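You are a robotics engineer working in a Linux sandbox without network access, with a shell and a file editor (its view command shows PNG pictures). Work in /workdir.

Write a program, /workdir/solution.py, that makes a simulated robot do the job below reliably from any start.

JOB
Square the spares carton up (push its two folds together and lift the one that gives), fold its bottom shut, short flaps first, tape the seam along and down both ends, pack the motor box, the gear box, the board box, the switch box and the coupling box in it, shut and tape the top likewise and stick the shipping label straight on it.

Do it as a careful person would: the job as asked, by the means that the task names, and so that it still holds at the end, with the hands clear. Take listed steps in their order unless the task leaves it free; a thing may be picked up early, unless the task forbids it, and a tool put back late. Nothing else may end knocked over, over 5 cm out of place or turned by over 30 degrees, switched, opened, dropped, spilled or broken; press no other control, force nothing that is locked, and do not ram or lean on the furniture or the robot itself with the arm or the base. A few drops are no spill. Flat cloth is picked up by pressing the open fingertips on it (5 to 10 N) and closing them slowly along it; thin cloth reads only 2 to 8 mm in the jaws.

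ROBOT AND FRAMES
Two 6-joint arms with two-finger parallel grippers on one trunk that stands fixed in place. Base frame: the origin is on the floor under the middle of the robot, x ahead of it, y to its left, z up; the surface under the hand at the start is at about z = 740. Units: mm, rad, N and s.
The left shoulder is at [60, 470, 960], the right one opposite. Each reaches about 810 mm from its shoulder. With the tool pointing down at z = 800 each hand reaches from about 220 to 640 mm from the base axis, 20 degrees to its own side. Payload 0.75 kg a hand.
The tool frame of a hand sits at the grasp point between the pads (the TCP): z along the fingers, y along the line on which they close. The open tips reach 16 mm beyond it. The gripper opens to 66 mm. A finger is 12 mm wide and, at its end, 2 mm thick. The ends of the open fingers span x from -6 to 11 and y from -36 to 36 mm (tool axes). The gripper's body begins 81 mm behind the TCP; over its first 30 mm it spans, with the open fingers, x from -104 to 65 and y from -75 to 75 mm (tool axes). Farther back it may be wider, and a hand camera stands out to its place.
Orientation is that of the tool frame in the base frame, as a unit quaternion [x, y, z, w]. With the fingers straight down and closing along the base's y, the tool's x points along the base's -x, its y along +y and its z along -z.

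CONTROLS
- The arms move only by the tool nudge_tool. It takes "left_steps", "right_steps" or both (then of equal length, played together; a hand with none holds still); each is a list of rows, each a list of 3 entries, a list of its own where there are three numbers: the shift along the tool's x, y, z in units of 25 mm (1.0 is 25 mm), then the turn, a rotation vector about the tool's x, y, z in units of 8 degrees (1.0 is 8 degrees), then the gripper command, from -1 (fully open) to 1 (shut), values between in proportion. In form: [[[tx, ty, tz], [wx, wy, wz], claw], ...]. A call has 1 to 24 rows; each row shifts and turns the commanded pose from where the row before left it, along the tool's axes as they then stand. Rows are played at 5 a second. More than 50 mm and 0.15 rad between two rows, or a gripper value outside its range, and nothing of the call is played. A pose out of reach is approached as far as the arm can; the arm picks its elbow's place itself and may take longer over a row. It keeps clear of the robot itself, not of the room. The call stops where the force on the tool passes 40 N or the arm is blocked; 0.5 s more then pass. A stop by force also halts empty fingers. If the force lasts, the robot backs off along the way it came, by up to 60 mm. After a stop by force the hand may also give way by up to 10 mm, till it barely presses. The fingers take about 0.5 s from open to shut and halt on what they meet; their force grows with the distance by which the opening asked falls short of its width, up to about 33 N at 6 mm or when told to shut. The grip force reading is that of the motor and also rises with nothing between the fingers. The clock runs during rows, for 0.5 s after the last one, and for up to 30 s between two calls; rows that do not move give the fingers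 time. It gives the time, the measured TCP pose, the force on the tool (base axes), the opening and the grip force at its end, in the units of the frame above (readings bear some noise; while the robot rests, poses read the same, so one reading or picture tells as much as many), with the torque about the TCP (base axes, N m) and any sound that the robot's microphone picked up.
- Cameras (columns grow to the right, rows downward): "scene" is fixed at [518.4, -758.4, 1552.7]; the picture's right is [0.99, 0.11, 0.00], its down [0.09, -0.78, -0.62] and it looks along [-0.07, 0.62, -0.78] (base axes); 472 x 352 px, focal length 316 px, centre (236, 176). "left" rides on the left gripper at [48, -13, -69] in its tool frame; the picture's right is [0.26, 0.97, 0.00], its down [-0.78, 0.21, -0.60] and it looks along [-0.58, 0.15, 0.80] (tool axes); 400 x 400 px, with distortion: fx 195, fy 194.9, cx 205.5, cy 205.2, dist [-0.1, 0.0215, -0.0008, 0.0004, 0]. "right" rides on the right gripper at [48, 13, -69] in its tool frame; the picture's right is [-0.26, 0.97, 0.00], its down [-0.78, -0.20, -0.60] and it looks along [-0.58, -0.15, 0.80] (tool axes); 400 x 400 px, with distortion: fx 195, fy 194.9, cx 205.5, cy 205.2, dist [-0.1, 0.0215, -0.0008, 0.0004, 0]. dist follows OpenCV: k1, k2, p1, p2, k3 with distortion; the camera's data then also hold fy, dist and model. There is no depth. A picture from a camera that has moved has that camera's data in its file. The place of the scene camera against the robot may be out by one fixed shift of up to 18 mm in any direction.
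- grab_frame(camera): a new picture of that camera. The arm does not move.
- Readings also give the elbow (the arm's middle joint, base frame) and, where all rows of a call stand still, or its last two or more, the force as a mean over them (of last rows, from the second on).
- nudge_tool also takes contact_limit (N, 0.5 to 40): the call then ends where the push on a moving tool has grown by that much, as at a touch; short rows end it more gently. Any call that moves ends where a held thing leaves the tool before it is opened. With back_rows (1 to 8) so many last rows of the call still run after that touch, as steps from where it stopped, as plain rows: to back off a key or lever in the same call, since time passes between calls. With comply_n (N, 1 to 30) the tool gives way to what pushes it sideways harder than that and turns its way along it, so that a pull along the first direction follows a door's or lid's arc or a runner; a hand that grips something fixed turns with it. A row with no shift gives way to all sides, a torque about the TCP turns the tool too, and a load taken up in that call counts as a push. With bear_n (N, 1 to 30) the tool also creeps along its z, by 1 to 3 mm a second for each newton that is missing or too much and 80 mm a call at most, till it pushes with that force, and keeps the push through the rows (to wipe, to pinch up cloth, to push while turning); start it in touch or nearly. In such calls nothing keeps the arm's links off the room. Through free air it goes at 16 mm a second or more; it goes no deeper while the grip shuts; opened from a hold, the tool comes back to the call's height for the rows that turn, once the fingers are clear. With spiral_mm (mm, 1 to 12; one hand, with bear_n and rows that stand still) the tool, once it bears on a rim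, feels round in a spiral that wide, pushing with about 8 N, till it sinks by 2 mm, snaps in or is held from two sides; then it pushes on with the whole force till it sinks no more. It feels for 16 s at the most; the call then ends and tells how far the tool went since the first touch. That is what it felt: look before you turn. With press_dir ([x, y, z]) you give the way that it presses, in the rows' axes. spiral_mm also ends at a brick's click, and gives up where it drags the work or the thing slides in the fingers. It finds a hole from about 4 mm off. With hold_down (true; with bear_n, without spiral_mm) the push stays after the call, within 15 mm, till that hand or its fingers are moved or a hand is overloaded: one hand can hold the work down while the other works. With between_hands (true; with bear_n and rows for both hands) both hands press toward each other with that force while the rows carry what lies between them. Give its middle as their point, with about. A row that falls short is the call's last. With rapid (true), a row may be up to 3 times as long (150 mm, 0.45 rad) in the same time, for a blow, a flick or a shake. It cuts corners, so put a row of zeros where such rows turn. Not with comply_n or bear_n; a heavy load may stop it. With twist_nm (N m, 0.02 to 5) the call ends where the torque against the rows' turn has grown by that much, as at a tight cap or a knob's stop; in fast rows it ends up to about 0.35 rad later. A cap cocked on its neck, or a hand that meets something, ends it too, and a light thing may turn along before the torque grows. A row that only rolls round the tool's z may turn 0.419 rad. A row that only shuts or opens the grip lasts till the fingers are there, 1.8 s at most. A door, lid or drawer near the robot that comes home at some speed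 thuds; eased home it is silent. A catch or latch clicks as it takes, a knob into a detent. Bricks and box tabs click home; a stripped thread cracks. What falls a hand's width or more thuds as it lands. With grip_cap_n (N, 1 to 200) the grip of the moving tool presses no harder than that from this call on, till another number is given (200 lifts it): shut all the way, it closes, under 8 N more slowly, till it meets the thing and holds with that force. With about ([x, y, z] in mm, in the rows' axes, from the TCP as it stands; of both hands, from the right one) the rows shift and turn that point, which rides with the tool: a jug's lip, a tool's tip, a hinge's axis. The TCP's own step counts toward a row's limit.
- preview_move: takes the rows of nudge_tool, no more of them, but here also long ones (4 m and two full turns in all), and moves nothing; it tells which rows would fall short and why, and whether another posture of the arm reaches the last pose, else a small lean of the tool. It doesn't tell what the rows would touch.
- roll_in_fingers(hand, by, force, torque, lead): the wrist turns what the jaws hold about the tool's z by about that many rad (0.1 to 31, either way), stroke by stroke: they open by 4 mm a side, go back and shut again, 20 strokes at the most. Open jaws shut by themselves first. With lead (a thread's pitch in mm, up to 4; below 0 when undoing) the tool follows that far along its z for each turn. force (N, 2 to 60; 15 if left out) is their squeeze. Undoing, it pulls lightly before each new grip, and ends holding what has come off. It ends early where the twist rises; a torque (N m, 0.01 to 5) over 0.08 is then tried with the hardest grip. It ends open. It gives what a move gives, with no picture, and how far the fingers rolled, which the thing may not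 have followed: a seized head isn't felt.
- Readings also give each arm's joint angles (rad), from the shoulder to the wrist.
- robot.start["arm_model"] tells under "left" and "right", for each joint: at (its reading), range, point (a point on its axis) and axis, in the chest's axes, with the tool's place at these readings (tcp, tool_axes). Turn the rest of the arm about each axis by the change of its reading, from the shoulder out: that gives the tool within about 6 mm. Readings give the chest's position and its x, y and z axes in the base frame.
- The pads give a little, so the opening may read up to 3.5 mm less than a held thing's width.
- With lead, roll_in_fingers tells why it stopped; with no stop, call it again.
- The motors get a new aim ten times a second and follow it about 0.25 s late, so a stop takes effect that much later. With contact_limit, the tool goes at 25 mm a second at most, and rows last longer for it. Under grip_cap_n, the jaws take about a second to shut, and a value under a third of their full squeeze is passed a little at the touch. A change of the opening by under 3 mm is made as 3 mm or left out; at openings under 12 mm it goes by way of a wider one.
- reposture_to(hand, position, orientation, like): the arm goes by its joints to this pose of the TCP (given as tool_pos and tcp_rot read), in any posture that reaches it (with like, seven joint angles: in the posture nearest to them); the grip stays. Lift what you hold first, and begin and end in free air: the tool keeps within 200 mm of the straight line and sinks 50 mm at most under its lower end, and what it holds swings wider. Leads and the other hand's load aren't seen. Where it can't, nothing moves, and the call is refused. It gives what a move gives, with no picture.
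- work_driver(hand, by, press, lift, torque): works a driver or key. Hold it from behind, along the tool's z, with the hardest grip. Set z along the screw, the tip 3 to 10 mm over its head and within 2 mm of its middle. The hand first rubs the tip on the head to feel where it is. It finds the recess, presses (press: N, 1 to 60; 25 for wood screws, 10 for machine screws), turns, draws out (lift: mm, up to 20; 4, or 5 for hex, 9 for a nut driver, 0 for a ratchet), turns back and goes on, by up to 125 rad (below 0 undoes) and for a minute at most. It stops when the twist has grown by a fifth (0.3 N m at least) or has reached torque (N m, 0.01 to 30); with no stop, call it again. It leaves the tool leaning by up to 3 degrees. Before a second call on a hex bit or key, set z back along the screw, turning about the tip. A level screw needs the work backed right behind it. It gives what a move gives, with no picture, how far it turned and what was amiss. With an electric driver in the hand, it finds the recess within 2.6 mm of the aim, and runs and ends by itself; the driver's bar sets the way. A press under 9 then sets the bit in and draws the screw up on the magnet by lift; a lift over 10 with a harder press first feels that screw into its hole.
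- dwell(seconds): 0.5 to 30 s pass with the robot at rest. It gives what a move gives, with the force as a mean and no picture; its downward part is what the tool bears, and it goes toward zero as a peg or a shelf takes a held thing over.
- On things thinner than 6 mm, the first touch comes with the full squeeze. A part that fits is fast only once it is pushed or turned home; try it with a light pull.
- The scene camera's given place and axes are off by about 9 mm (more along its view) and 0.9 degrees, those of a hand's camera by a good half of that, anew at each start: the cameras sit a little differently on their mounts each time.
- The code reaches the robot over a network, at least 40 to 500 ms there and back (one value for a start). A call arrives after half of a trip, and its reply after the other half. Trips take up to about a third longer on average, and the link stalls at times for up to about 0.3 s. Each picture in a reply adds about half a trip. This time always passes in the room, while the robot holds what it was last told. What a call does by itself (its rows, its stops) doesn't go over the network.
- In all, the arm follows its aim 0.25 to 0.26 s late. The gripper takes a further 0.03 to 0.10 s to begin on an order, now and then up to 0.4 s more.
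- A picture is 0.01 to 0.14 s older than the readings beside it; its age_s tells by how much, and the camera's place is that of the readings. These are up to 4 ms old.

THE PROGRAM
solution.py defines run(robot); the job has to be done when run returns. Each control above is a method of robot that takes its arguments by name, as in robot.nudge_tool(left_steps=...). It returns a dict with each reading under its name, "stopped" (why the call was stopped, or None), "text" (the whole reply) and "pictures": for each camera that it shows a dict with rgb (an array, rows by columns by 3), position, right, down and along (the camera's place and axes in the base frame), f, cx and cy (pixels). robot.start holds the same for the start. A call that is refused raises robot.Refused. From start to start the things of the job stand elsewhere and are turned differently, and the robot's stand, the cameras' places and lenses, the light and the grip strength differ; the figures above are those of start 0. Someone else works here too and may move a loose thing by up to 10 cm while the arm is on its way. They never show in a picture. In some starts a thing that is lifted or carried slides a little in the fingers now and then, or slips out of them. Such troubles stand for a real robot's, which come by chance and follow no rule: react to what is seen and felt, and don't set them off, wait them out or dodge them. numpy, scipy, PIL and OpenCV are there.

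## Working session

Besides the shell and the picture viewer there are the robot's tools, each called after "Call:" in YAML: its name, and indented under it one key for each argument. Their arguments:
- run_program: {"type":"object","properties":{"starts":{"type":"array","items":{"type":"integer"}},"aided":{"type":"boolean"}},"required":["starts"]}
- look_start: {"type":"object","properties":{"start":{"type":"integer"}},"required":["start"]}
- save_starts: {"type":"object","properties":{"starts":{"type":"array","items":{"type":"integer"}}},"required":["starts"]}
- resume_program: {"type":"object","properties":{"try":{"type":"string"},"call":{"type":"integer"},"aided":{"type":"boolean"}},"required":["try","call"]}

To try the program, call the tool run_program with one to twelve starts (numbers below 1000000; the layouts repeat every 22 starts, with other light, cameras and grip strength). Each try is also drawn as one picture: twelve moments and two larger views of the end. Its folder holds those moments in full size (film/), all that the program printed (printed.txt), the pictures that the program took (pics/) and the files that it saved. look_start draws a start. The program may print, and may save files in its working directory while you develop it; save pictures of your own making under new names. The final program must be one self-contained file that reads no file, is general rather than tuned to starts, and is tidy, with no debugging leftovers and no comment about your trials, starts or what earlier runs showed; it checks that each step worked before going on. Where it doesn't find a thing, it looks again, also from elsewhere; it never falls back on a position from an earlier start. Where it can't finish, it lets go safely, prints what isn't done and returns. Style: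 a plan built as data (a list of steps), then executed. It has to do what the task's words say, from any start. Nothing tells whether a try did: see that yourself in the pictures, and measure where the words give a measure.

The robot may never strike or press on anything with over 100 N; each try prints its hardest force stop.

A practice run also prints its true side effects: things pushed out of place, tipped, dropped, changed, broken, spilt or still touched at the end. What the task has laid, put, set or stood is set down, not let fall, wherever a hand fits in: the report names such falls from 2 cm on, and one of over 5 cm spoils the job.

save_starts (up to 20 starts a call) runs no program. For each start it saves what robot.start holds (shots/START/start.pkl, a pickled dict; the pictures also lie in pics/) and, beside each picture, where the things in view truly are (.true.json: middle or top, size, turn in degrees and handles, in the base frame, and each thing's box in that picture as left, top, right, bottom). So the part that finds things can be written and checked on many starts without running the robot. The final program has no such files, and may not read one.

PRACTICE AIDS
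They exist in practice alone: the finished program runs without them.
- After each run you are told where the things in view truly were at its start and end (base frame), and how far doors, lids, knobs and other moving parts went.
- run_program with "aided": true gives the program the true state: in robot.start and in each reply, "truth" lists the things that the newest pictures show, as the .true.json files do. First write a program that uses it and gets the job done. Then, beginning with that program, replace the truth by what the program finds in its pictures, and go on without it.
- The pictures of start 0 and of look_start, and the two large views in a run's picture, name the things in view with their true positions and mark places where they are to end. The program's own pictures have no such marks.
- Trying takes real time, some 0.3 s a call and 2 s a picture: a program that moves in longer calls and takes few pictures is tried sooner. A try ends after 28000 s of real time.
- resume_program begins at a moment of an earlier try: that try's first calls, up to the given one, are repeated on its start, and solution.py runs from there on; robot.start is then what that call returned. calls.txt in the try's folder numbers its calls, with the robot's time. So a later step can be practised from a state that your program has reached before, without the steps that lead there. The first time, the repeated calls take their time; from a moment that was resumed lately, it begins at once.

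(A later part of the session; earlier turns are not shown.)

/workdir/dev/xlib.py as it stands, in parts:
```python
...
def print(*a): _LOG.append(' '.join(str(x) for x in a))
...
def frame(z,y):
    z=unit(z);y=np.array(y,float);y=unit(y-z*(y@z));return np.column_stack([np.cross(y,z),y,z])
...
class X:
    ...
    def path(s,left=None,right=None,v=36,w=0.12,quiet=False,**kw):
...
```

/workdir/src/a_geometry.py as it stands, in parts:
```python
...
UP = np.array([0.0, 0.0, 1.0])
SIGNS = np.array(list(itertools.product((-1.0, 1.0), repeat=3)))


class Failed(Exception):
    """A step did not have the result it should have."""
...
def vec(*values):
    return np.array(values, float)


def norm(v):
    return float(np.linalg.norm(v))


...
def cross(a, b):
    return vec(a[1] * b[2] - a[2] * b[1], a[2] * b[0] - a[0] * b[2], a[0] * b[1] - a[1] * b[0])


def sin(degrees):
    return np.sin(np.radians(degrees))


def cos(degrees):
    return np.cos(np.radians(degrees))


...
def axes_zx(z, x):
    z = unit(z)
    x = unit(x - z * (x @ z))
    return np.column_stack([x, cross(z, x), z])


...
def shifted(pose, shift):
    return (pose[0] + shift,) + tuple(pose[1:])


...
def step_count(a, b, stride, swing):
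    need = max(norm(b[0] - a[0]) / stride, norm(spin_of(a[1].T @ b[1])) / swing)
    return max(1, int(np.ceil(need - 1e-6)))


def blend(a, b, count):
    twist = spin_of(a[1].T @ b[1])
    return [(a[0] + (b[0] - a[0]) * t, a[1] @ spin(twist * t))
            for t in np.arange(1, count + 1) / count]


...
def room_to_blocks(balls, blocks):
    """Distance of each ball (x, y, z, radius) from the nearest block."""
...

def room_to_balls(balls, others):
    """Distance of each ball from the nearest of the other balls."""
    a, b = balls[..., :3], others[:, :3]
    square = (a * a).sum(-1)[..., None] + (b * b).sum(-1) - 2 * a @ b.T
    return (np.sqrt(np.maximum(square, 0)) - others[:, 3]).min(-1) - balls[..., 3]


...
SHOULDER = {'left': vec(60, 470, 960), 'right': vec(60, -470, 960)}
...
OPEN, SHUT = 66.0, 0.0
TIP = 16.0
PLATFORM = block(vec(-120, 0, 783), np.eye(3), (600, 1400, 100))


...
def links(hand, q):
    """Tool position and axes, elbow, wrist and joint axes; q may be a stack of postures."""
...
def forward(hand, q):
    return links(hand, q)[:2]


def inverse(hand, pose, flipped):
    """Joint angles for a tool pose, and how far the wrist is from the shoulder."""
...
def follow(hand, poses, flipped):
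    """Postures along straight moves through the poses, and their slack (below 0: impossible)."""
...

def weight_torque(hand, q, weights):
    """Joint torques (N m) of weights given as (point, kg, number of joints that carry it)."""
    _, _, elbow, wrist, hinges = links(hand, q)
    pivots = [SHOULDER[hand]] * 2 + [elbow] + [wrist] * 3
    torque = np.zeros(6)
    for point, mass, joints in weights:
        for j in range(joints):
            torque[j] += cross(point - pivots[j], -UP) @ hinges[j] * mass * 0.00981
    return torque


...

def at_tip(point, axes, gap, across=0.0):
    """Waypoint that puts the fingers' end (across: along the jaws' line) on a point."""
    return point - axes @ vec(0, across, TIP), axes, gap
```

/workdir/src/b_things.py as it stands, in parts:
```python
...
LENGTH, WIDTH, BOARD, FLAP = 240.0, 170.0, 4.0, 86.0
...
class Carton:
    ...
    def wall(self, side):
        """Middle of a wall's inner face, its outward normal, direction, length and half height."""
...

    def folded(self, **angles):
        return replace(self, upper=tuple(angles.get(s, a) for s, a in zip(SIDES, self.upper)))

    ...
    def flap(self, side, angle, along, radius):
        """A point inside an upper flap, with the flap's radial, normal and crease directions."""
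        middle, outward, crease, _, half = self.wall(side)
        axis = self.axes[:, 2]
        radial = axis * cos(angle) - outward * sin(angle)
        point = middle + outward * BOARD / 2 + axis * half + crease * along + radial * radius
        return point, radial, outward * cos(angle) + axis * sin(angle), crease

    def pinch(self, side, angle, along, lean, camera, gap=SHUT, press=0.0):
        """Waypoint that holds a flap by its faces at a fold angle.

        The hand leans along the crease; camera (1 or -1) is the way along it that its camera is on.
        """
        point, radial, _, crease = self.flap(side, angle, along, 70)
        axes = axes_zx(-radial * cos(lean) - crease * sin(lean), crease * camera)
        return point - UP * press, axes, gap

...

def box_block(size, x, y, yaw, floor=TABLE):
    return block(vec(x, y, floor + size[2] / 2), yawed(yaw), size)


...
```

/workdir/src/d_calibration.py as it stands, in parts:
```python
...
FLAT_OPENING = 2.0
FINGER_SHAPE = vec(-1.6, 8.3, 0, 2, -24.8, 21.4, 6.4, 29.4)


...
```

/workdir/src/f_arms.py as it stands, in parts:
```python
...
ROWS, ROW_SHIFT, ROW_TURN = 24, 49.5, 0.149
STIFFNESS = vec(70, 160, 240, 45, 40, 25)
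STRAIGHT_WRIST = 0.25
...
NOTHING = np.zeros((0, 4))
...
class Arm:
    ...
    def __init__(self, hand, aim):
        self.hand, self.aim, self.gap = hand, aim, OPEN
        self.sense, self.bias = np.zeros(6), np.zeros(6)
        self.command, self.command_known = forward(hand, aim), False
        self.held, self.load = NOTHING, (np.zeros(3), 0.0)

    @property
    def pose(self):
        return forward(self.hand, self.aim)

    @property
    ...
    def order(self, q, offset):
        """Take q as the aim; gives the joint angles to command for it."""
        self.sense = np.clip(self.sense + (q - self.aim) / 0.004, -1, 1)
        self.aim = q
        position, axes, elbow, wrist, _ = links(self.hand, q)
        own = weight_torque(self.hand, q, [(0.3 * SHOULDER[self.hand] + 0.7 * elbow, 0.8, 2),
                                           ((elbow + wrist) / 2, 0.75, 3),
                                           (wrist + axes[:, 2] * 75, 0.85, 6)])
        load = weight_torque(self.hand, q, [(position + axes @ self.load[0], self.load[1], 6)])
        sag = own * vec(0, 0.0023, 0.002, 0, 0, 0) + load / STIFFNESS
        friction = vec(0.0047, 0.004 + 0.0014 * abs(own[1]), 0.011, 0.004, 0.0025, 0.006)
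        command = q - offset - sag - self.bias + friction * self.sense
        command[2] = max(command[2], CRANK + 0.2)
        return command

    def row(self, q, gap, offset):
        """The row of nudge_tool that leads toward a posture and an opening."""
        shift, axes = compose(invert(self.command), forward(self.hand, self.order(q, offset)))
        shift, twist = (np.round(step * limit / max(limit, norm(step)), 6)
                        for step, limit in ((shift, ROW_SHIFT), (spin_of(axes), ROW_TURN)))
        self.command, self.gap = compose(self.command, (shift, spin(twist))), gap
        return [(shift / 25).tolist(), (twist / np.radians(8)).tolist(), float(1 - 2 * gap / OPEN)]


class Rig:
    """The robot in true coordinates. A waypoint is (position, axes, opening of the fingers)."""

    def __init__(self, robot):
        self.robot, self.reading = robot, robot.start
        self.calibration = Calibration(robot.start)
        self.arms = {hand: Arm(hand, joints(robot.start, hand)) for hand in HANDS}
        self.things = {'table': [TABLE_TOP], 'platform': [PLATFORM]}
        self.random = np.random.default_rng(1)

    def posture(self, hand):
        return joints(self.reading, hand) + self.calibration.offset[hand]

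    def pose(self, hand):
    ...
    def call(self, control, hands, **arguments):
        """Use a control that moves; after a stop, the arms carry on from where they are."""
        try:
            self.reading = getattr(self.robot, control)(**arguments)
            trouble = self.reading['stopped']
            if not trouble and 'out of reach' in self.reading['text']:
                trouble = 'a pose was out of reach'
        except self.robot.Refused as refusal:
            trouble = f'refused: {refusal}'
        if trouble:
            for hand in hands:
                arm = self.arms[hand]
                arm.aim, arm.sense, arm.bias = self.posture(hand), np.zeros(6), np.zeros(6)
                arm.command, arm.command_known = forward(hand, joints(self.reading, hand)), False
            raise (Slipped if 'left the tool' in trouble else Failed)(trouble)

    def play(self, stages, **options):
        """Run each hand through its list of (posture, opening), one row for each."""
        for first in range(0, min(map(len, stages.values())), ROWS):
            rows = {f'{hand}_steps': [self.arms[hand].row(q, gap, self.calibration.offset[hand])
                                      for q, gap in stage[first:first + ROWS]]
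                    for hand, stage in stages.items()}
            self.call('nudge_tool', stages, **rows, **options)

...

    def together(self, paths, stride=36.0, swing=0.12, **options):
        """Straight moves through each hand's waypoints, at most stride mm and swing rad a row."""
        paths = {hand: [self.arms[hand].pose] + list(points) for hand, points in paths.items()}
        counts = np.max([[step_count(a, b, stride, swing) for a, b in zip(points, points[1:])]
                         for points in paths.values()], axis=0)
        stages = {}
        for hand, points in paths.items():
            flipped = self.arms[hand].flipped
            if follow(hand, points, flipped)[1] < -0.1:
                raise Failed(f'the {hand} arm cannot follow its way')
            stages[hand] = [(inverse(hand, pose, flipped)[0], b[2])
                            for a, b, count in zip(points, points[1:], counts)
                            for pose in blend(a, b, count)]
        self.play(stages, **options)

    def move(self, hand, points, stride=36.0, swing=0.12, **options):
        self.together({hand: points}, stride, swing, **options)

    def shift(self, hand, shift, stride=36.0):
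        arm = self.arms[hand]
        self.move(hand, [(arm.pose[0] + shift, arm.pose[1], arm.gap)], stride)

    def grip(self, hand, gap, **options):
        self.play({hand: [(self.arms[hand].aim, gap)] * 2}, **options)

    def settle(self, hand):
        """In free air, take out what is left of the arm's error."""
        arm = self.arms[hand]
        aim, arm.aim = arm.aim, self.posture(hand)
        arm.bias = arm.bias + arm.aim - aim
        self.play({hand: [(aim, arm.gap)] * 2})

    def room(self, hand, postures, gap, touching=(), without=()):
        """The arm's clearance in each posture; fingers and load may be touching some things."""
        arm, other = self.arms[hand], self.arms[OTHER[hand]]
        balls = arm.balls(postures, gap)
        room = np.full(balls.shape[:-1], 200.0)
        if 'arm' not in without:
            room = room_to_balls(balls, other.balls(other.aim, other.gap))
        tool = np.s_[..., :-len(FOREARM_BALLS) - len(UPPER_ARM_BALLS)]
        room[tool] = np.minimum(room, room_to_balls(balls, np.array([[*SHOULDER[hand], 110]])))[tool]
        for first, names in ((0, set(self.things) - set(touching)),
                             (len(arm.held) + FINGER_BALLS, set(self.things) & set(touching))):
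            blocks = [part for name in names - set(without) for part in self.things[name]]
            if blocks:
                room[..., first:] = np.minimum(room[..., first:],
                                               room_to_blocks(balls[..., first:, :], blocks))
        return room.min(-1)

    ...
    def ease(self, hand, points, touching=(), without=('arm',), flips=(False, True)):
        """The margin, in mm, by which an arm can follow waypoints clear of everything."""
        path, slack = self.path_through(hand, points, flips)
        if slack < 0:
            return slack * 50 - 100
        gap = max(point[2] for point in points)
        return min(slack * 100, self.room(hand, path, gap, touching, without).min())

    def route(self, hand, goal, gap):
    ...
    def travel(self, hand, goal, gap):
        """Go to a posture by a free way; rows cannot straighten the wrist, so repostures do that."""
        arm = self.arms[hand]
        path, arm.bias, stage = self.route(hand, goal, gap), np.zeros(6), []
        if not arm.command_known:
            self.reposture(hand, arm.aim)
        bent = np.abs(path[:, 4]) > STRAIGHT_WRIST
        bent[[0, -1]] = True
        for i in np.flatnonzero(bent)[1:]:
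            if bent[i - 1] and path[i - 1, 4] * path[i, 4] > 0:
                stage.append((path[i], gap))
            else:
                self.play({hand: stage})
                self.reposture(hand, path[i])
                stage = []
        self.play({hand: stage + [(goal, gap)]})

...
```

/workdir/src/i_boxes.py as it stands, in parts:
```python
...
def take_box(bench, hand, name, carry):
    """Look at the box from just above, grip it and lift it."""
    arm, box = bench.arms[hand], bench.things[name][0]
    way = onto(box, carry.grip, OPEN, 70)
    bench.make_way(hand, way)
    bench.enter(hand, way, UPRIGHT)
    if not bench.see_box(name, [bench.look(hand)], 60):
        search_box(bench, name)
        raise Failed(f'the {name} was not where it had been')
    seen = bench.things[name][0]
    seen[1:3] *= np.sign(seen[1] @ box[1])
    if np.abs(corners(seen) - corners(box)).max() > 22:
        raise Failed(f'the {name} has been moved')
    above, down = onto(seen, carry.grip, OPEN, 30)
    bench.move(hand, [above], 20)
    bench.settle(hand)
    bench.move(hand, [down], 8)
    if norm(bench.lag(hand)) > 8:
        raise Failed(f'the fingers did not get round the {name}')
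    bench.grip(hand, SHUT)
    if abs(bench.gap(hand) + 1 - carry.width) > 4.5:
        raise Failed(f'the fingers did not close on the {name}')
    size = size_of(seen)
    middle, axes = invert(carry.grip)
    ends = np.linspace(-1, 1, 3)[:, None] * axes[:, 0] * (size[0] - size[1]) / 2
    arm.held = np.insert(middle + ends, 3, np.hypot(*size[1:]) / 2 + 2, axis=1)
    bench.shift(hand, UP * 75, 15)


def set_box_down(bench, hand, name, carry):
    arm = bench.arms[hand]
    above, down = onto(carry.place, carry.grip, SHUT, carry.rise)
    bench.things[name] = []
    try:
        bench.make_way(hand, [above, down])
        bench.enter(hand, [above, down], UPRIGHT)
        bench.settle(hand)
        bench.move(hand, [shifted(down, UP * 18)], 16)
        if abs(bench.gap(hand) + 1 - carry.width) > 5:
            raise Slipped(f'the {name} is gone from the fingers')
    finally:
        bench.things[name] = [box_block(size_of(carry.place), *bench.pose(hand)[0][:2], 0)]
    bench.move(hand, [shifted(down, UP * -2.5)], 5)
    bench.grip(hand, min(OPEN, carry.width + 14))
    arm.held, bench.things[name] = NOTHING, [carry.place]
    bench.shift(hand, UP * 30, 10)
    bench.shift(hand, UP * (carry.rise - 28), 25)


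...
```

```bash
cd /workdir; for r in 048 049 050 051 052 053 054 055 056 057 058 059 060; do echo "== $r"; d=$(ls -d runs/${r}*); awk '/^def main/{f=1} f' $d/solution.py | cut -c1-330 | head -14; done 2>/dev/null | head -150
```

```text
== 048
def main(x):
    x.pic('scene');B=Box(x);d,l=B.d,B.l;h='right'
    S=lambda z,gap:B.straddle('F',3,z,gap,-15,-1)
    x.go(h,*S(110,66));x.go(h,*S(40,66),v=12);x.learn(h)
    x.path(right=[S(0,66),S(-48,66)],v=8);x.path(right=[S(-48,46)]*2+[S(-48,30)]*3,v=8);x.pic('scene');x.carton('sq')
    x.r.dwell(seconds=5);x.n+=1
    x.path(right=[S(-48,66)]*3+[S(-20,66),S(20,66),S(110,66)],v=12);x.pic('scene');x.carton('rel');B=Box(x)
    R=lambda z:B.hand(-60,-35,z,-20,-35,-d,1)
    x.go(h,R(330)[0]-l*60-d*40,R(330)[1],1);x.bias[h]*=0;x.mark('short')
    longflap(x,B,'R');B=Box(x)
    x.go(h,*R(260));x.go(h,*R(200),v=15);x.go(h,*R(180),v=6);x.rel('left',[0,0,120]);x.pic('scene');x.carton('r');B=Box(x);x.mark('r')
    longflap(x,B,'L');x.rel(h,[0,0,80]);x.pic('scene','z');x.carton();x.mark('l')
== 049
def main(x):
    x.pic('scene');B=Box(x);d,l=B.d,B.l;h='right'
    x.go('left',*B.side(70,0,178,-20,38,-1,-1),v=5)
    G=Rz(np.radians(10));c=V(524,-546,769)
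    p,M=c+G@PG,G@MG
    x.go(h,x.cmd[h][0]+V(-30,-200,20),None,-1);x.bias[h]*=0
    x.enter(h,[(p+Z*100,M),(p,M)]);x.go(h,p+Z*40);x.go(h,p,v=10);x.grip(h,1)
    x.go(h,p+Z*120,v=10);x.go(h,V(480,-480,1100),v=25);x.pic('scene','s1');x.carton()
    T=lambda u,z,psi:gun(B.at(u,0,z),B.P,psi)
    x.repost(h,*T(-165,250,62),True);x.learn(h);x.go(h,*T(-165,250,62));x.pic('scene','s2');gtruth(x,B);x.carton();x.mark('up')
    x.go(h,*T(-160,145,68),v=15);x.pic('scene','s3');gtruth(x,B);x.carton();x.mark('far')
== 050
def main(x):
    x.pic('scene');B=Box(x);d,l=B.d,B.l;h='right'
    T=lambda u,z,psi:gun(B.at(u,0,z),B.P,psi)
    q=x.qw[h].copy();print(np.round(q,2).tolist());q1=ik(h,*T(-165,250,62),True)[0]
    x.jpath(h,[[-.1,-.1,1.5,1.3,.4,0],[-.1,-.1,1.5,1.3,-.45,0],[-.1,-.1,1.5,2.5,-.6,0],q1])
    x.learn(h);x.go(h,*T(-165,250,62));x.pic('scene','s2');gtruth(x,B);x.carton();x.mark('up')
    x.go(h,*T(-160,145,68),v=15);x.pic('scene','s3');gtruth(x,B);x.carton();x.mark('far')
== 051
def main(x):
    x.pic('scene');B=Box(x);d,l=B.d,B.l;h='right'
    T=lambda u,z,psi:gun(B.at(u,0,z),B.P,psi)
    x.qw[h]=ik(h,V(480,-480,1100),Rz(np.radians(10))@MG)[0];q=x.qw[h].copy();print(np.round(q,2).tolist());q1=ik(h,*T(-165,250,62),True)[0]
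    x.jpath(h,[[-.1,-.1,1.5,1.3,.4,0],[-.1,-.1,1.5,1.3,-.45,0],[-.1,-.1,1.5,2.5,-.6,0],q1])
    x.learn(h);x.go(h,*T(-165,250,62));x.pic('scene','s2');gtruth(x,B);x.carton();x.mark('up')
    x.go(h,*T(-160,145,68),v=15);x.pic('scene','s3');gtruth(x,B);x.carton();x.mark('far')
== 052
def main(x):
    x.pic('scene');B=Box(x);d,l=B.d,B.l;h='right'
    T=lambda u,z,psi:gun(B.at(u,0,z),B.P,psi)
    x.qw[h]=ik(h,V(480,-480,1100),Rz(np.radians(10))@MG)[0];q1=ik(h,*T(-165,250,62),True)[0]
    x.jpath(h,[[-.1,-.1,1.7,1.5,.35,0]]);x.repost(h,*fk(h,V(-.1,-.1,1.7,1.6,-.35,0))[:2],True)
    x.jpath(h,[[-.1,-.1,1.5,2.5,-.6,0],q1])
    x.learn(h);x.go(h,*T(-165,250,62));x.pic('scene','s2');gtruth(x,B);x.carton();x.mark('up')
    x.go(h,*T(-160,145,68),v=15);x.pic('scene','s3');gtruth(x,B);x.carton();x.mark('far')
== 053
def main(x):
    x.pic('scene');B=Box(x);d,l=B.d,B.l;h='right'
    T=lambda u,z,psi:gun(B.at(u,-10,z),B.P,psi)
    for i,s in enumerate(((-150,150,70),(-138,150,73),(-126,150,74),(-126,175,72),(-126,195,68),(-110,192,62),(-80,190,58),(-40,190,56))):
        x.go(h,*T(*s),v=6);x.pic('scene',f's{i}');gtruth(x,B);x.carton();x.mark(f's{i}')
== 054
def main(x):
    x.pic('scene');B=Box(x);d,l=B.d,B.l;h='right'
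    T=lambda u,z,psi:gun(B.at(u,-18,z),B.P,psi)
    for i,s in enumerate(((-45,170,58),(-25,170,58),(-25,200,65),(-50,200,78),(-50,165,78),(-20,165,78),(-10,165,85),(10,165,86))):
        x.go(h,*T(*s),v=6);x.pic('scene',f's{i}');gtruth(x,B);x.mark(f's{i}')
== 055
def main(x):
    x.pic('scene');B=Box(x);d,l=B.d,B.l;h='right'
    T=lambda u,z,psi:gun(B.at(u,-15,z),B.P,psi)
    x.go('left',*B.side(70,0,168,-20,38,-1,-1),v=5)
    for i,s in enumerate(((-138,135,73),(-126,135,74),(-120,135,74),(-114,135,74),(-108,135,74),(-108,160,73),(-112,182,70),(-105,182,64),(-90,178,60),(-50,178,58))):
        x.go(h,*T(*s),v=6);x.pic('scene',f's{i}');gtruth(x,B);print('   c',x.fresh['spares carton']['centre']);x.mark(f's{i}')
== 056
def main(x):
    x.pic('scene');B=Box(x);d,l=B.d,B.l;h='right'
    T=lambda u,z,psi,b=-20:gun(B.at(u,b,z),B.P,psi)
    x.go('left',*B.side(80,0,225,-20,38,-1,-1),v=10);x.pic('scene');x.carton()
    x.go('left',*B.edge(70,62,225,-35,38));x.go('left',*B.edge(70,62,170,-35,38),v=8);x.mark('side')
    for i,s in enumerate(((30,178,50),(100,178,40),(122,176,32),(122,160,30,-15),(118,135,28,-12),(118,108,28,-12),(118,108,38,-12),(118,108,48,-12),(122,108,58,-12),(160,108,50,-12))):
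        x.go(h,*T(*s),v=8);x.pic('scene',f's{i}');gtruth(x,B);x.carton();x.mark(f's{i}')
    x.go(h,*T(170,260,40));x.go('left',*view('left',B.at(124,0,150),250,B.d+B.l*.5+Z*.3));x.pic('left','n');x.pic('scene','z')
== 057
def main(x):
    x.pic('scene');B=Box(x);d,l=B.d,B.l;h='right'
    T=lambda u,z,psi,b=-20:gun(B.at(u,b,z),B.P,psi)
    x.go(h,*T(160,240,55));x.go(h,*T(-40,260,60));x.rel('left',[-20,60,60])
    p,M=view('left',B.at(124,0,170),200,B.d+B.l*.5+Z*.3);x.enter('left',[(p,M)],g=-1);x.pic('left','n');x.pic('scene','z')
== 058
def main(x):
    x.pic('scene');B=Box(x);d,l=B.d,B.l;h='right'
    T=lambda u,z,psi,b=-20:gun(B.at(u,b,z),B.P,psi)
    for i,s in enumerate(((114,176,34),(118,170,30,-16),(112,160,28,-14),(106,150,28,-12),(104,135,28,-12),(104,120,28,-12))):
        x.go(h,*T(*s),v=6);x.pic('scene');gtruth(x,B);x.carton()
    x.mark('down')
    for i,s in enumerate(((104,120,36,-12),(104,120,44,-12),(104,120,52,-12),(110,120,60,-12),(110,100,60,-12),(140,100,60,-12),(170,100,60,-12),(200,100,60,-12),(200,140,60,-12),(200,180,62,-12))):
        x.go(h,*T(*s),v=8);x.pic('scene',f's{i}');gtruth(x,B)
== 059
def main(x):
    x.pic('scene');B=Box(x);d,l=B.d,B.l;h='right'
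    T=lambda u,z,psi,b=-20:gun(B.at(u,b,z),B.P,psi)
    x.go(h,*T(160,240,55));x.go(h,*T(-40,260,60));x.rel('left',[-20,60,60])
    p,M=view('left',B.at(124,0,170),200,B.d+B.l*.5+Z*.3);x.enter('left',[(p,M)],g=-1);x.pic('left','n');x.pic('scene','z')
== 060
def main(x):
    x.pic('scene');B=Box(x);d,l=B.d,B.l;h='right'
    T=lambda u,z,psi,b=-20:gun(B.at(u,b,z)+gunG(B.P,psi)@V(13,6,0),B.P,psi)
    for i,s in enumerate(((118,185,28,-18),(124,188,22,-14),(126,182,16,-12),(116,178,14,-10),(110,170,14,-10),(110,150,14,-10),(110,120,14,-10))):
        x.go(h,*T(*s),v=8);x.pic('scene',f'a{i}');gtruth(x,B);x.carton()
    x.mark('down')
    for i,s in enumerate(((112,120,26,-10),(112,120,34,-10),(112,120,42,-10),(112,120,50,-10),(118,120,58,-10),(170,120,55,-10),(170,200,60,-10))):
        x.go(h,*T(*s),v=8);x.pic('scene',f's{i}');gtruth(x,B)
    x.go(h,*T(160,240,55));x.go(h,*T(-40,260,60));x.rel('left',[-20,60,60])
    p,M=view('left',B.at(124,0,170),200,B.d+B.l*.5+Z*.3);x.enter('left',[(p,M)],g=-1);x.pic('left','n');x.pic('scene','z')
```

```bash
cd /workdir; awk '/^def longflap/{f=1} /^def main/{f=0} f' runs/048_start1/solution.py | cut -c1-330; awk '/^def main/{f=1} f' runs/047_start1/solution.py | cut -c1-330; awk '/^def main/{f=1} f' runs/044_start1/solution.py | cut -c1-330; dev/p 047 200 | grep -v "^#" | head -30
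```

```text
def longflap(x,B,n):
    h='left'
    st=[B.pinch(n,a,72,45,1,1,dz=dz) for a,dz in((0,4),(0,-8),(15,-10),(30,-10),(50,-8))]
    U=[B.upper(n,a,t,66,45,1,gp,dz=dz) for a,t,gp,dz in((53,48,14,-4),(58,35,40,-4),(64,18,66,-4),(75,5,66,-6),(90,0,66,-10))]
    p,M,g=st[0];x.enter(h,[(p-M[:,2]*60,M)]+st+U,g=-1);x.go(h,p,M,v=15);x.grip(h,1)
    for i,s in enumerate(st[1:]+U):
        x.go(h,*s,v=6,w=.06);x.pic('scene',f'{n}{i}');x.carton(i)
def main(x):
    x.pic('scene');B=Box(x);d,l=B.d,B.l;h='left'
    def Rf(a,r=66,dz=0):
        b,z=B.larc(a,r);return B.hand(-60,-b,z+dz,-20,-35,-d,1)
    R=[Rf(a) for a in(-20,0,15,30,45,60,75)]+[Rf(90,62,-6)]
    x.rel('right',[0,0,20]);x.enter('right',[(R[0][0]+Z*70,R[0][1])]+R,g=1);x.go('right',*R[0])
    st=[B.pinch('L',a,72,45,1,1,dz=dz) for a,dz in((0,0),(0,-10),(15,-10),(30,-10),(50,-8))]
    U=[B.upper('L',a,t,66,45,1,gp,dz=dz) for a,t,gp,dz in((53,48,14,-2),(58,35,40,-2),(64,18,66,-2),(75,5,66,-4),(90,0,66,-10))]
    p,M,g=st[0];x.enter(h,[(p-M[:,2]*60,M)]+st+U,g=-1);x.go(h,p,M,v=15);x.grip(h,1);x.go(h,*st[1],v=6);x.pic('scene');x.carton('held')
    for i,s in enumerate(R[1:]):
        x.go('right',*s,v=8);x.pic('scene',f'r{i}');x.carton(i)
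    x.mark('r')
    for i,s in enumerate(st[2:]+U):
        x.go(h,*s,v=6,w=.06);x.pic('scene',f'l{i}');x.carton(i)
    x.mark('l')
def main(x):
    x.rel('left',[0,0,-10],v=5);x.pic('scene');x.carton();B=lbox(x);d,l=B.d,B.l;h='right'
    t=x.seen['spares carton right bottom flap'];f=V(*t['pivot']);print(f,B.at(-120,0,184))
    st=[B.pinch('F',a,20,-17,-1,1,dz=dz) for a,dz in((0,-4),(0,-16),(10,-18),(22,-18),(35,-16),(50,-14))]
    p,M,g=B.pinch('F',0,20,-17,-1,-1);p=p+(f-B.at(-120,0,184))*V(1,1,0)
    x.enter(h,[(p-M[:,2]*50,M)]+st,g=-1);x.go(h,p,M,v=15);x.grip(h,1);x.pic('scene');x.carton('pinched')
    for i,s in enumerate(st):
        x.go(h,*s,v=6,w=.06);x.pic('scene',f's{i}');x.carton(i)
    x.mark('f50')
    x.grip(h,0);x.rel(h,-x.cmd[h][1][:,2]*30+Z*40,v=15);x.pic('scene');x.carton('rel');x.mark('frel')
    def F(a,b,ll,r=68,ld=-10):
        u,z=B.arc(a,r);return B.hand(-u,b,z,ld,ll,d,1)
    st=[F(10,20,-15),F(30,20,-15),F(50,20,-15),F(70,10,-10),F(90,0,-3,62,-5),F(110,0,0,55,0),F(130,0,0,50,0),F(150,0,0,45,0),F(170,0,0,45,0)]
    p,M,g=st[0];x.enter(h,[(p+Z*40,M)]+st,g=g);x.go(h,p,M)
    for i,s in enumerate(st[1:]):
        x.go(h,*s,v=8);x.pic('scene',f't{i}');x.carton(i)
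        if i==3: x.mark('f90')
    for i,s in enumerate(st[-2:0:-1]):
        x.go(h,*s,v=12);x.pic('scene');x.carton('back')
    x.mark('f')
/workdir/runs/047_start1
  box [ 479.  -148.5  740. ] 124.5
  carton held  [406.0, -195.0, 876.0] yaw -56.0 tilt 90; back wall 92; left B 86; right B 77; right wall 88
  carton 0  [407.0, -195.0, 879.0] yaw -56.0 tilt 91; back wall 92; front B 3; left B 86; right B 77; right wall 88
  carton 1  [415.0, -193.0, 884.0] yaw -55.0 tilt 93; back B 3; back T 2; back wall 92; front B 7; left B 86; right B 78; right wall 88
  carton 2  [429.0, -194.0, 887.0] yaw -52.0 tilt 94; back B 5; back T 4; back wall 91; front B 10; left B 86; right B 78; right wall 89
  carton 3  [442.0, -194.0, 889.0] yaw -50.0 tilt 95; back B 6; back T 6; back wall 91; front B 11; left B 86; right B 78; right wall 89
  carton 4  [455.0, -190.0, 889.0] yaw -48.0 tilt 95; back B 8; back T 11; back wall 91; front B 12; left B 86; right B 78; right wall 89
  carton 5  [465.0, -186.0, 890.0] yaw -47.0 tilt 96; back B 10; back T 14; back wall 90; front B 8; left B 86; right B 78; right wall 90
  carton 6  [467.0, -186.0, 891.0] yaw -47.0 tilt 97; back B 10; back T 14; back wall 90; front B 2; left B 86; right B 78; right wall 90
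  carton 0  [473.0, -187.0, 877.0] yaw -45.0 tilt 90; back B 15; back T 3; back wall 89; left B 86; right B 78; right wall 91
  carton 1  [473.0, -188.0, 877.0] yaw -45.0 tilt 90; back B 20; back T 2; back wall 89; left B 86; right B 78; right wall 91
  carton 2  [475.0, -188.0, 876.0] yaw -44.0 tilt 87; back B 24; back T 2; back wall 88; front T -5; left B 87; right B 80; right wall 92
  carton 3  [487.0, -207.0, 876.0] yaw -29.0 tilt 90; back B 25; back wall 88; front T 2; left B 88; right B 81; right wall 92
  carton 4  [502.0, -214.0, 876.0] yaw -20.0 tilt 90; back B 24; back wall 89; left B 86; right B 81; right wall 91
  carton 5  [502.0, -214.0, 876.0] yaw -20.0 tilt 90; back B 24; back wall 89; left B 86; right B 81; right wall 91
  carton 6  [502.0, -214.0, 876.0] yaw -20.0 tilt 90; back B 27; back wall 89; left B 87; right B 82; right wall 91
  carton 7  [499.0, -210.0, 880.0] yaw -19.0 tilt 90; back B 85; back T 2; back wall 89; left B 90; right B 89; right wall 91
```

```bash
cd /workdir; python - <<'E'
import re
def sub(f,a,b):
    s=open(f).read();assert s.count(a)==1,(f,a,s.count(a));open(f,'w').write(s.replace(a,b))
f='src/a_geometry.py'
sub(f,'''def weight_torque(hand, q, weights):
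    """Joint torques (N m) of weights given as (point, kg, number of joints that carry it)."""
    _, _, elbow, wrist, hinges = links(hand, q)
    pivots = [SHOULDER[hand]] * 2 + [elbow] + [wrist] * 3
    torque = np.zeros(6)
    for point, mass, joints in weights:
        for j in range(joints):
            torque[j] += cross(point - pivots[j], -UP) @ hinges[j] * mass * 0.00981
    return torque
''','''def joint_torques(hand, q, forces):
    """Joint torques (N m) of forces given as (point, force, number of joints that bear it)."""
    _, _, elbow, wrist, hinges = links(hand, q)
    pivots = [SHOULDER[hand]] * 2 + [elbow] + [wrist] * 3
    torque = np.zeros(6)
    for point, force, count in forces:
        for j in range(count):
            torque[j] += cross(point - pivots[j], force) @ hinges[j] / 1000
    return torque
''')
sub(f,'''def at_tip(point, axes, gap, across=0.0):
    """Waypoint that puts the fingers' end (across: along the jaws' line) on a point."""
    return point - axes @ vec(0, across, TIP), axes, gap
''','''def touching(point, normal, axes, gap, across=0.0):
    """Waypoint that sets the fingers' end (across: along the jaws' line) on a face."""
    corner = np.interp(axes[:, 0] @ normal, (-0.2, 0.2), FINGER_SHAPE[1::-1])
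    return point - axes @ vec(corner, across, TIP), axes, gap


def pushing(waypoint, force):
    return tuple(waypoint[:3]) + (force,)


def force_of(waypoint):
    return waypoint[3] if len(waypoint) > 3 else np.zeros(3)


def drawn_back(waypoint, distance, gap):
    return waypoint[0] - waypoint[1][:, 2] * distance, waypoint[1], gap
''')
sub(f,"TIP = 16.0\n","TIP = 16.0\nFINGER_SHAPE = vec(-1.6, 8.3, 0, 2, -24.8, 21.4, 6.4, 29.4)\n")
sub('src/d_calibration.py',"FINGER_SHAPE = vec(-1.6, 8.3, 0, 2, -24.8, 21.4, 6.4, 29.4)\n","")
sub(f,'''def room_to_balls(''','''def room_between(blocks, others):
    """Distance between two sets of blocks, going by points spread over them."""
    def spread(parts):
        points = np.asarray(parts)[:, :1] + LATTICE @ np.asarray(parts)[:, 1:]
        return np.insert(points.reshape(-1, 3), 3, 0, axis=1)
    return min(room_to_blocks(spread(blocks), others).min(),
               room_to_blocks(spread(others), blocks).min())


def room_to_balls(''')
sub(f,"SIGNS = np.array(list(itertools.product((-1.0, 1.0), repeat=3)))\n","SIGNS = np.array(list(itertools.product((-1.0, 1.0), repeat=3)))\nLATTICE = np.array(list(itertools.product((-1.0, 0.0, 1.0), repeat=3)))\n")
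f='src/b_things.py'
s=open(f).read();i=s.index("    def pinch(");j=s.index("def box_block")
s=s[:i]+'''    def pinch(self, side, angle, along, lean, gap=SHUT):
        """Waypoint that holds a flap by its faces; the hand leans along the crease."""
        point, radial, _, crease = self.flap(side, angle, along, 70)
        return point, axes_zx(-radial * cos(lean) - crease * sin(lean), crease), gap

    def press(self, side, angle, along, radius, axes, gap=SHUT, across=0.0):
        """Waypoint with a fingertip that holds a flap at a fold angle against its spring."""
        point, radial, normal, _ = self.flap(side, angle, along, radius)
        spring = self.wall(side)[3] * (0.39 + 0.0238 * angle) / radius * (angle >= 0)
        return pushing(touching(point + normal * BOARD / 2, normal, axes, gap, across),
                       -spring * (normal + 0.4 * cos(angle) * radial))

    def stroke(self, side, angle, along, lean, tilt, gap, radius=56):
        """Waypoint with the hand as in a pinch at angle tilt and its outer tip on the flap."""
        axes = self.pinch(side, tilt, along, lean)[1]
        outer = np.sign(axes[:, 1] @ self.flap(side, tilt, along, radius)[2])
        return self.press(side, angle, along, radius, axes, gap, outer * gap / 2)


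'''+s[j:]
open(f,'w').write(s)
sub(f,'''    def folded(self, **angles):''','''    def opened(self, opening):
        """The same tube with another opening and its back wall where it is."""
        other = replace(self, opening=opening)
        return replace(other, centre=self.centre + self.wall('back')[0] - other.wall('back')[0])

    def folded(self, **angles):''')
f='src/f_arms.py'
sub(f,"STIFFNESS = vec(70, 160, 240, 45, 40, 25)","STIFFNESS = vec(76, 160, 220, 45, 42, 12)\nGRAVITY = vec(0, 0, -9.81)")
sub(f,'''        self.held, self.load = NOTHING, (np.zeros(3), 0.0)

    @property
    def pose(self):
        return forward(self.hand, self.aim)
''','''        self.force = np.zeros(3)
        self.hold(NOTHING)

    def hold(self, balls, mass=0.0, middle=np.zeros(3), contact=vec(0, 0, TIP)):
        """Say what the hand holds, and with which point it pushes; all in the tool frame."""
        self.held, self.mass, self.middle, self.contact = balls, mass, middle, contact

    @property
    def pose(self):
        return forward(self.hand, self.aim)

    @property
    def waypoint(self):
        return self.pose + (self.gap, self.force)
''')
sub(f,'''        own = weight_torque(self.hand, q, [(0.3 * SHOULDER[self.hand] + 0.7 * elbow, 0.8, 2),
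                                           ((elbow + wrist) / 2, 0.75, 3),
                                           (wrist + axes[:, 2] * 75, 0.85, 6)])
        load = weight_torque(self.hand, q, [(position + axes @ self.load[0], self.load[1], 6)])
''','''        own = joint_torques(self.hand, q, [
            (0.3 * SHOULDER[self.hand] + 0.7 * elbow, 0.8 * GRAVITY, 2),
            ((elbow + wrist) / 2, 0.75 * GRAVITY, 3), (wrist + axes[:, 2] * 75, 0.85 * GRAVITY, 6)])
        load = joint_torques(self.hand, q, [(position + axes @ self.middle, self.mass * GRAVITY, 6),
                                            (position + axes @ self.contact, -self.force, 6)])
''')
sub(f,'''    def row(self, q, gap, offset):
        """The row of nudge_tool that leads toward a posture and an opening."""
''','''    def row(self, q, gap, force, offset):
        """The row of nudge_tool that leads toward a posture, an opening and a push."""
        self.force = force
''')
sub(f,'''    """The robot in true coordinates. A waypoint is (position, axes, opening of the fingers)."""
''','''    """The robot in true coordinates.

    A waypoint is (position, axes, opening of the fingers), and may have a force to push with.
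    """
''')
sub(f,'''                arm.aim, arm.sense, arm.bias = self.posture(hand), np.zeros(6), np.zeros(6)
''','''                arm.aim, arm.force = self.posture(hand), np.zeros(3)
                arm.sense, arm.bias = np.zeros(6), np.zeros(6)
''')
sub(f,'''        """Run each hand through its list of (posture, opening), one row for each."""
        for first in range(0, min(map(len, stages.values())), ROWS):
            rows = {f'{hand}_steps': [self.arms[hand].row(q, gap, self.calibration.offset[hand])
                                      for q, gap in stage[first:first + ROWS]]
''','''        """Run each hand through its list of (posture, opening, force), one row for each."""
        for first in range(0, min(map(len, stages.values())), ROWS):
            rows = {f'{hand}_steps': [self.arms[hand].row(*state, self.calibration.offset[hand])
                                      for state in stage[first:first + ROWS]]
''')
s=open(f).read();i=s.index("    def together(");j=s.index("    def room(")
s=s[:i]+'''    def together(self, paths, stride=36.0, swing=0.12, **options):
        """Straight moves through each hand's waypoints, at most stride mm and swing rad a row."""
        paths = {hand: [self.arms[hand].waypoint] + list(points) for hand, points in paths.items()}
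        counts = np.max([[max(step_count(a, b, stride, swing),
                              int(2.4 * norm(force_of(b) - force_of(a)) / stride))
                          for a, b in zip(points, points[1:])] for points in paths.values()], axis=0)
        stages = {hand: [] for hand in paths}
        for hand, points in paths.items():
            flipped = self.arms[hand].flipped
            if follow(hand, points, flipped)[1] < -0.1:
                raise Failed(f'the {hand} arm cannot follow its way')
            for a, b, count in zip(points, points[1:], counts):
                gaps = np.linspace(a[2] if min(a[2], b[2]) >= 12 else b[2], b[2], count + 1)
                forces = np.linspace(force_of(a), force_of(b), count + 1)
                postures = [inverse(hand, pose, flipped)[0] for pose in blend(a, b, count)]
                stages[hand] += zip(postures, gaps[1:], forces[1:])
        self.play(stages, **options)

    def move(self, hand, points, stride=36.0, swing=0.12, **options):
        self.together({hand: points}, stride, swing, **options)

    def shift(self, hand, shift, stride=36.0):
        self.move(hand, [shifted(self.arms[hand].waypoint[:3], shift)], stride)

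    def grip(self, hand, gap, **options):
        arm = self.arms[hand]
        self.play({hand: [(arm.aim, gap, arm.force)] * 2}, **options)

    def settle(self, hand):
        """In free air, take out what is left of the arm's error."""
        arm = self.arms[hand]
        aim, arm.aim = arm.aim, self.posture(hand)
        arm.bias = arm.bias + arm.aim - aim
        self.play({hand: [(aim, arm.gap, arm.force)] * 2})

'''+s[j:]
s=s.replace("stage.append((path[i], gap))","stage.append((path[i], gap, arm.force))").replace("stage + [(goal, gap)]","stage + [(goal, gap, arm.force)]")
s=s.replace("        path, arm.bias, stage = self.route(hand, goal, gap), np.zeros(6), []\n","        path, stage = self.route(hand, goal, gap), []\n        arm.bias, arm.force = np.zeros(6), np.zeros(3)\n")
s=s.replace("touching=()","touched=()").replace("set(touching)","set(touched)").replace("gap, touching, without","gap, touched, without")
open(f,'w').write(s)
f='src/i_boxes.py'
sub(f,"    arm.held = np.insert(middle + ends, 3, np.hypot(*size[1:]) / 2 + 2, axis=1)","    arm.hold(np.insert(middle + ends, 3, np.hypot(*size[1:]) / 2 + 2, axis=1))")
sub(f,"    arm.held, bench.things[name] = NOTHING, [carry.place]","    arm.hold(NOTHING)\n    bench.things[name] = [carry.place]")
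E
grep -n "touching\|at_tip\|weight_torque" src/*.py; python - <<'E'
import json,glob
for f in sorted(glob.glob('/workdir/shots/0/pics/000_scene.true.json')):
    for t in json.load(open(f))['things']: print(str(t)[:420])
E
dev/p 044 200 | head -12; sed -n 1,5p runs/044_start1/calls.txt; ls runs/044_start1 | head -50 | tr '\n' ' '
```

```text
src/a_geometry.py:285:def touching(point, normal, axes, gap, across=0.0):
src/b_things.py:100:        return pushing(touching(point + normal * BOARD / 2, normal, axes, gap, across),
src/f_arms.py:192:        """The arm's clearance in each posture; fingers and load may be touching some things."""
{'name': 'spares carton', 'centre': [420.0, -255.0, 742.0], 'size': [240.0, 101.0, 4.0], 'yaw': -71.0, 'tilt': 0, 'foot_top_z': [740.0, 743.0]}
{'name': 'motor box', 'centre': [376.0, -40.0, 763.0], 'size': [92.0, 48.0, 46.0], 'yaw': -94.0, 'tilt': 0, 'foot_top_z': [740.0, 786.0], 'box': [207, 127, 227, 158]}
{'name': 'spares carton inside', 'top': [378.0, -269.0, 828.0], 'size': [228.0, 158.0], 'yaw': -71.0}
{'name': 'gear box', 'centre': [441.0, 102.0, 756.0], 'size': [62.0, 50.0, 32.0], 'yaw': 21.0, 'tilt': 0, 'foot_top_z': [740.0, 772.0], 'box': [231, 108, 251, 126]}
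{'name': 'board box', 'centre': [501.0, -26.0, 751.0], 'size': [75.0, 50.0, 22.0], 'yaw': -78.0, 'tilt': 0, 'foot_top_z': [740.0, 762.0], 'box': [246, 134, 264, 156]}
{'name': 'switch box', 'centre': [379.0, 196.0, 753.0], 'size': [56.0, 40.0, 26.0], 'yaw': 48.0, 'tilt': 0, 'foot_top_z': [740.0, 766.0]}
{'name': 'coupling box', 'centre': [593.0, -156.0, 755.0], 'size': [56.0, 38.0, 30.0], 'yaw': 106.0, 'tilt': 0, 'foot_top_z': [740.0, 770.0], 'box': [273, 167, 290, 188]}
{'name': 'shipping label', 'centre': [557.0, 163.0, 815.0], 'size': [76.0, 114.0, 0.0], 'yaw': -75.0, 'tilt': 0, 'foot_top_z': [814.0, 816.0], 'box': [258, 87, 294, 104]}
{'name': 'spares carton left bottom flap', 'centre': [323.0, -251.0, 749.0], 'handles': [[300.0, -289.0, 750.0]], 'moves': 'turns', 'axis': [0.33, -0.94, 0.03], 'pivot': [364.0, -237.0, 749.0], 'now': 0.0, 'shut_open': [90.0, 0.0], 'box': [172, 173, 208, 222]}
{'name': 'spares carton left wall', 'centre': [408.0, -221.0, 749.0], 'moves': 'turns', 'axis': [-0.94, -0.33, 0.0], 'pivot': [436.0, -302.0, 750.0], 'now': 2.0, 'shut_open': [90.0, 0.0], 'box': [199, 167, 241, 216]}
{'name': 'spares carton front bottom flap', 'centre': [331.0, -286.0, 742.0], 'handles': [[285.0, -261.0, 742.0]], 'moves': 'turns', 'axis': [-0.33, 0.94, 0.0], 'pivot': [372.0, -271.0, 742.0], 'now': 0.0, 'shut_open': [90.0, 0.0], 'box': [171, 178, 207, 224]}
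{'name': 'spares carton left top flap', 'centre': [493.0, -192.0, 749.0], 'handles': [[526.0, -180.0, 749.0]], 'moves': 'turns', 'axis': [-0.33, 0.94, -0.03], 'pivot': [452.0, -206.0, 749.0], 'now': 0.0, 'shut_open': [90.0, 0.0], 'box': [229, 163, 269, 210]}
{'name': 'spares carton front top flap', 'centre': [508.0, -223.0, 742.0], 'handles': [[541.0, -212.0, 742.0]], 'moves': 'turns', 'axis': [0.33, -0.94, 0.0], 'pivot': [467.0, -238.0, 742.0], 'now': 0.0, 'shut_open': [90.0, 0.0], 'box': [242, 163, 270, 211]}
{'name': 'spares carton back bottom flap', 'centre': [388.0, -446.0, 752.0], 'handles': [[368.0, -494.0, 752.0]], 'moves': 'turns', 'axis': [0.33, -0.94, 0.0], 'pivot': [428.0, -432.0, 752.0], 'now': 0.0, 'shut_open': [90.0, 0.0], 'box': [177, 218, 224, 310]}
{'name': 'spares carton back wall', 'centre': [476.0, -415.0, 752.0], 'moves': 'turns', 'axis': [-0.94, -0.33, 0.0], 'pivot': [516.0, -528.0, 750.0], 'now': 178.0, 'shut_open': [90.0, 0.0], 'box': [207, 210, 266, 303]}
{'name': 'label feeder', 'centre': [582.0, 169.0, 777.0], 'size': [120.0, 118.0, 75.0], 'yaw': -75.0, 'tilt': 0, 'foot_top_z': [740.0, 815.0], 'box': [263, 84, 303, 123]}
/workdir/runs/044_start1
#42 l at [ 504.1  -38.2 1002.2] e [ 3.9  2.5 18.2] r [-1.3 -0.8  0.4] F [ 0.9  1.2 18.3] g 2.5 
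  carton   [386.0, -170.0, 883.0] yaw -55.0 tilt 90; back wall 98; left wall 82; right wall 82
  box [ 464.5 -132.5  740. ] 124.9
  box [ 472.2 -141.5  740. ] [-57.1  82.1   0. ]
[ 534. -232.  923.] [ 540.7 -240.   924. ]
#44 r at [ 539.3 -229.4 1041.8] e [-0.3  1.1  0. ] r [ 0.  -0.   0.2] F [-11.1  -5.7  -3.8] g 65.9 
#45 r at [ 551.1 -222.   992.3] e [-0.5  0.2 -1.7] r [0.1 0.6 0.2] F [ 0.3 -0.3  3.6] g 65.9 
#46 r at [ 552.5 -224.4  988.9] e [ 0.9 -2.2 -5.1] r [-0.4  0.8  0.1] F [-0.9 -1.4  1.5] g 4.0 
  carton pinched  [386.0, -170.0, 882.0] yaw -55.0 tilt 90; back wall 98; left wall 82; right B 2; right wall 82
#48 r at [ 557.9 -229.4  988.2] e [-0.4  0.9 -1.8] r [ 0.1  0.7 -0.1] F [-11.5  -4.2  -0.9] g 2.6 
  carton 0  [397.0, -187.0, 882.0] yaw -55.0 tilt 90; back wall 92; left wall 88; right B 2; right wall 88
1 3.0 s nudge_tool
2 4.7 s nudge_tool
3 6.5 s nudge_tool
4 8.9 s nudge_tool
5 9.1 s grab_frame
calls.txt data.json film film.png log.txt pics printed.txt s0.json s0.png s1.json s1.png s2.json s2.png s3.json s3.png s4.json s4.png s5.json s5.png solution.py t0.json t0.png t1.json t1.png t2.json t2.png t3.json t3.png t4.json t4.png t5.json t5.png t6.json t6.png t7.json t7.png 
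```

```bash
cd /workdir; grep -n "def carton" -A14 dev/xlib.py | cut -c1-260; grep -n "def pic" -A10 dev/xlib.py | cut -c1-260; python - <<'E'
import pickle
r=pickle.load(open('/workdir/shots/1/start.pkl','rb'));print([k for k in r]);print(r['text'][:600])
E
ls shots | sort -n | tr '\n' ' '
```

```text
176:    def carton(s,tag=''):
177-        print('  carton',tag,'; '.join((f"{t['name'][14:].replace('bottom flap','B').replace('top flap','T')} {t['now']:.0f}" if 'now' in t else f"{t['name'][14:]} {t.get('centre',t.get('top'))} yaw {t['yaw']} tilt {t.get('tilt')}") for n,t in sorted(s.fre
178-CAM={'left':V(48,-13,-69),'right':V(48,13,-69)}
179-def look(h,eye,target,up):
180-    "tool pose with the camera at eye and target seen 15 deg off tool z toward -x; tool x near 'up'"
181-    M=framex(unit(V(*target)-V(*eye)),up)@Ry(np.radians(8))
182-    return V(*eye)-M@CAM[h],M
183-
184-def view(h,target,dist,dirn,q0=None):
185-    "best tool pose that sees target from about direction dirn (unit vector from target to eye)"
186-    best=None;dirn=unit(dirn);eye=V(*target)+dirn*dist
187-    for tilt in(15,25,35):
188-        for roll in range(0,360,15):
189-            a=framex(-dirn,[0.01,0.02,-1] if abs(dirn[2])<.9 else [-1,0,0])@Rz(np.radians(roll))
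190-            M=a@Ry(np.radians(tilt));p=eye-M@CAM[h];q,d=ik(h,p,M)
165:    def pic(s,c,name=None):
166-        x=s.r.grab_frame(camera=c);s.n+=1;s.note(x);s.fresh={t['name']:t for t in x.get('truth',[]) or []}
167-        p=x['pictures'][c]
168-        for l in x['text'].split('\n'):
169-            if 'heard' in l: print('   >> (pic)',l)
170-        if name:
171-            cv2.imwrite(f'{name}.png',p['rgb'][...,::-1])
172-            d={k:(v.tolist() if hasattr(v,'tolist') else v) for k,v in p.items() if k!='rgb'}
173-            d['est']={h:[a.tolist() for a in s.pose(h)] for h in HANDS};d['truth']=x.get('truth');d['read']={k:v for k,v in s.last.items() if k.startswith(('left','right'))}
174-            json.dump(d,open(f'{name}.json','w'))
175-        return p
['stopped', 'text', 'time', 'left_tool_pos', 'left_tcp_rot', 'left_contact_force', 'left_torque', 'left_finger_gap', 'left_grasp_force', 'left_joint angles', 'left_elbow', 'right_tool_pos', 'right_tcp_rot', 'right_contact_force', 'right_torque', 'right_finger_gap', 'right_grasp_force', 'right_joint angles', 'right_elbow', 'chest position', 'chest axes', 'pictures', 'arm_model']
time: 0.0
left_tool_pos: [329.2, 128.7, 981.9]
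left_tcp_rot: [0.002, 1.0, 0.01, -0.007]
left_contact_force: [-0.2, -0.6, -0.2]
left_torque: [0.01, 0.06, 0.02]
left_finger_gap: 66.0
left_grasp_force: 0.0
left_joint angles: [0.902, 0.291, 0.0, 1.442, 0.0, 1.431, 0.899]
left_elbow: [148.9, 356.9, 1230.1]
right_tool_pos: [335.9, -107.4, 1029.9]
right_tcp_rot: [-0.003, 1.0, -0.009, -0.006]
right_contact_force: [0.0, -0.8, 0.8]
right_torque: [0.04, -0.01, 0.0]
right_finger_gap: 66.0
right_grasp_force: 0.0
right_joint angles: [0.92, 0.354, 0.0, 1.187, 0.0, 1.623, 0.915]
right_elbow: [157.0, -343.1, 1
0 1 2 3 4 5 6 7 8 9 10 11 12 13 14 15 16 17 18 19 20 21 22 23 24 25 26 27 28 29 30 31 32 33 34 35 36 37 38 39 40 41 42 43 44 45 46 47 48 49 50 51 52 53 54 55 56 57 58 59 60 61 62 63 64 65 66 67 68 69 70 71 72 73 74 75 76 77 78 79 
```

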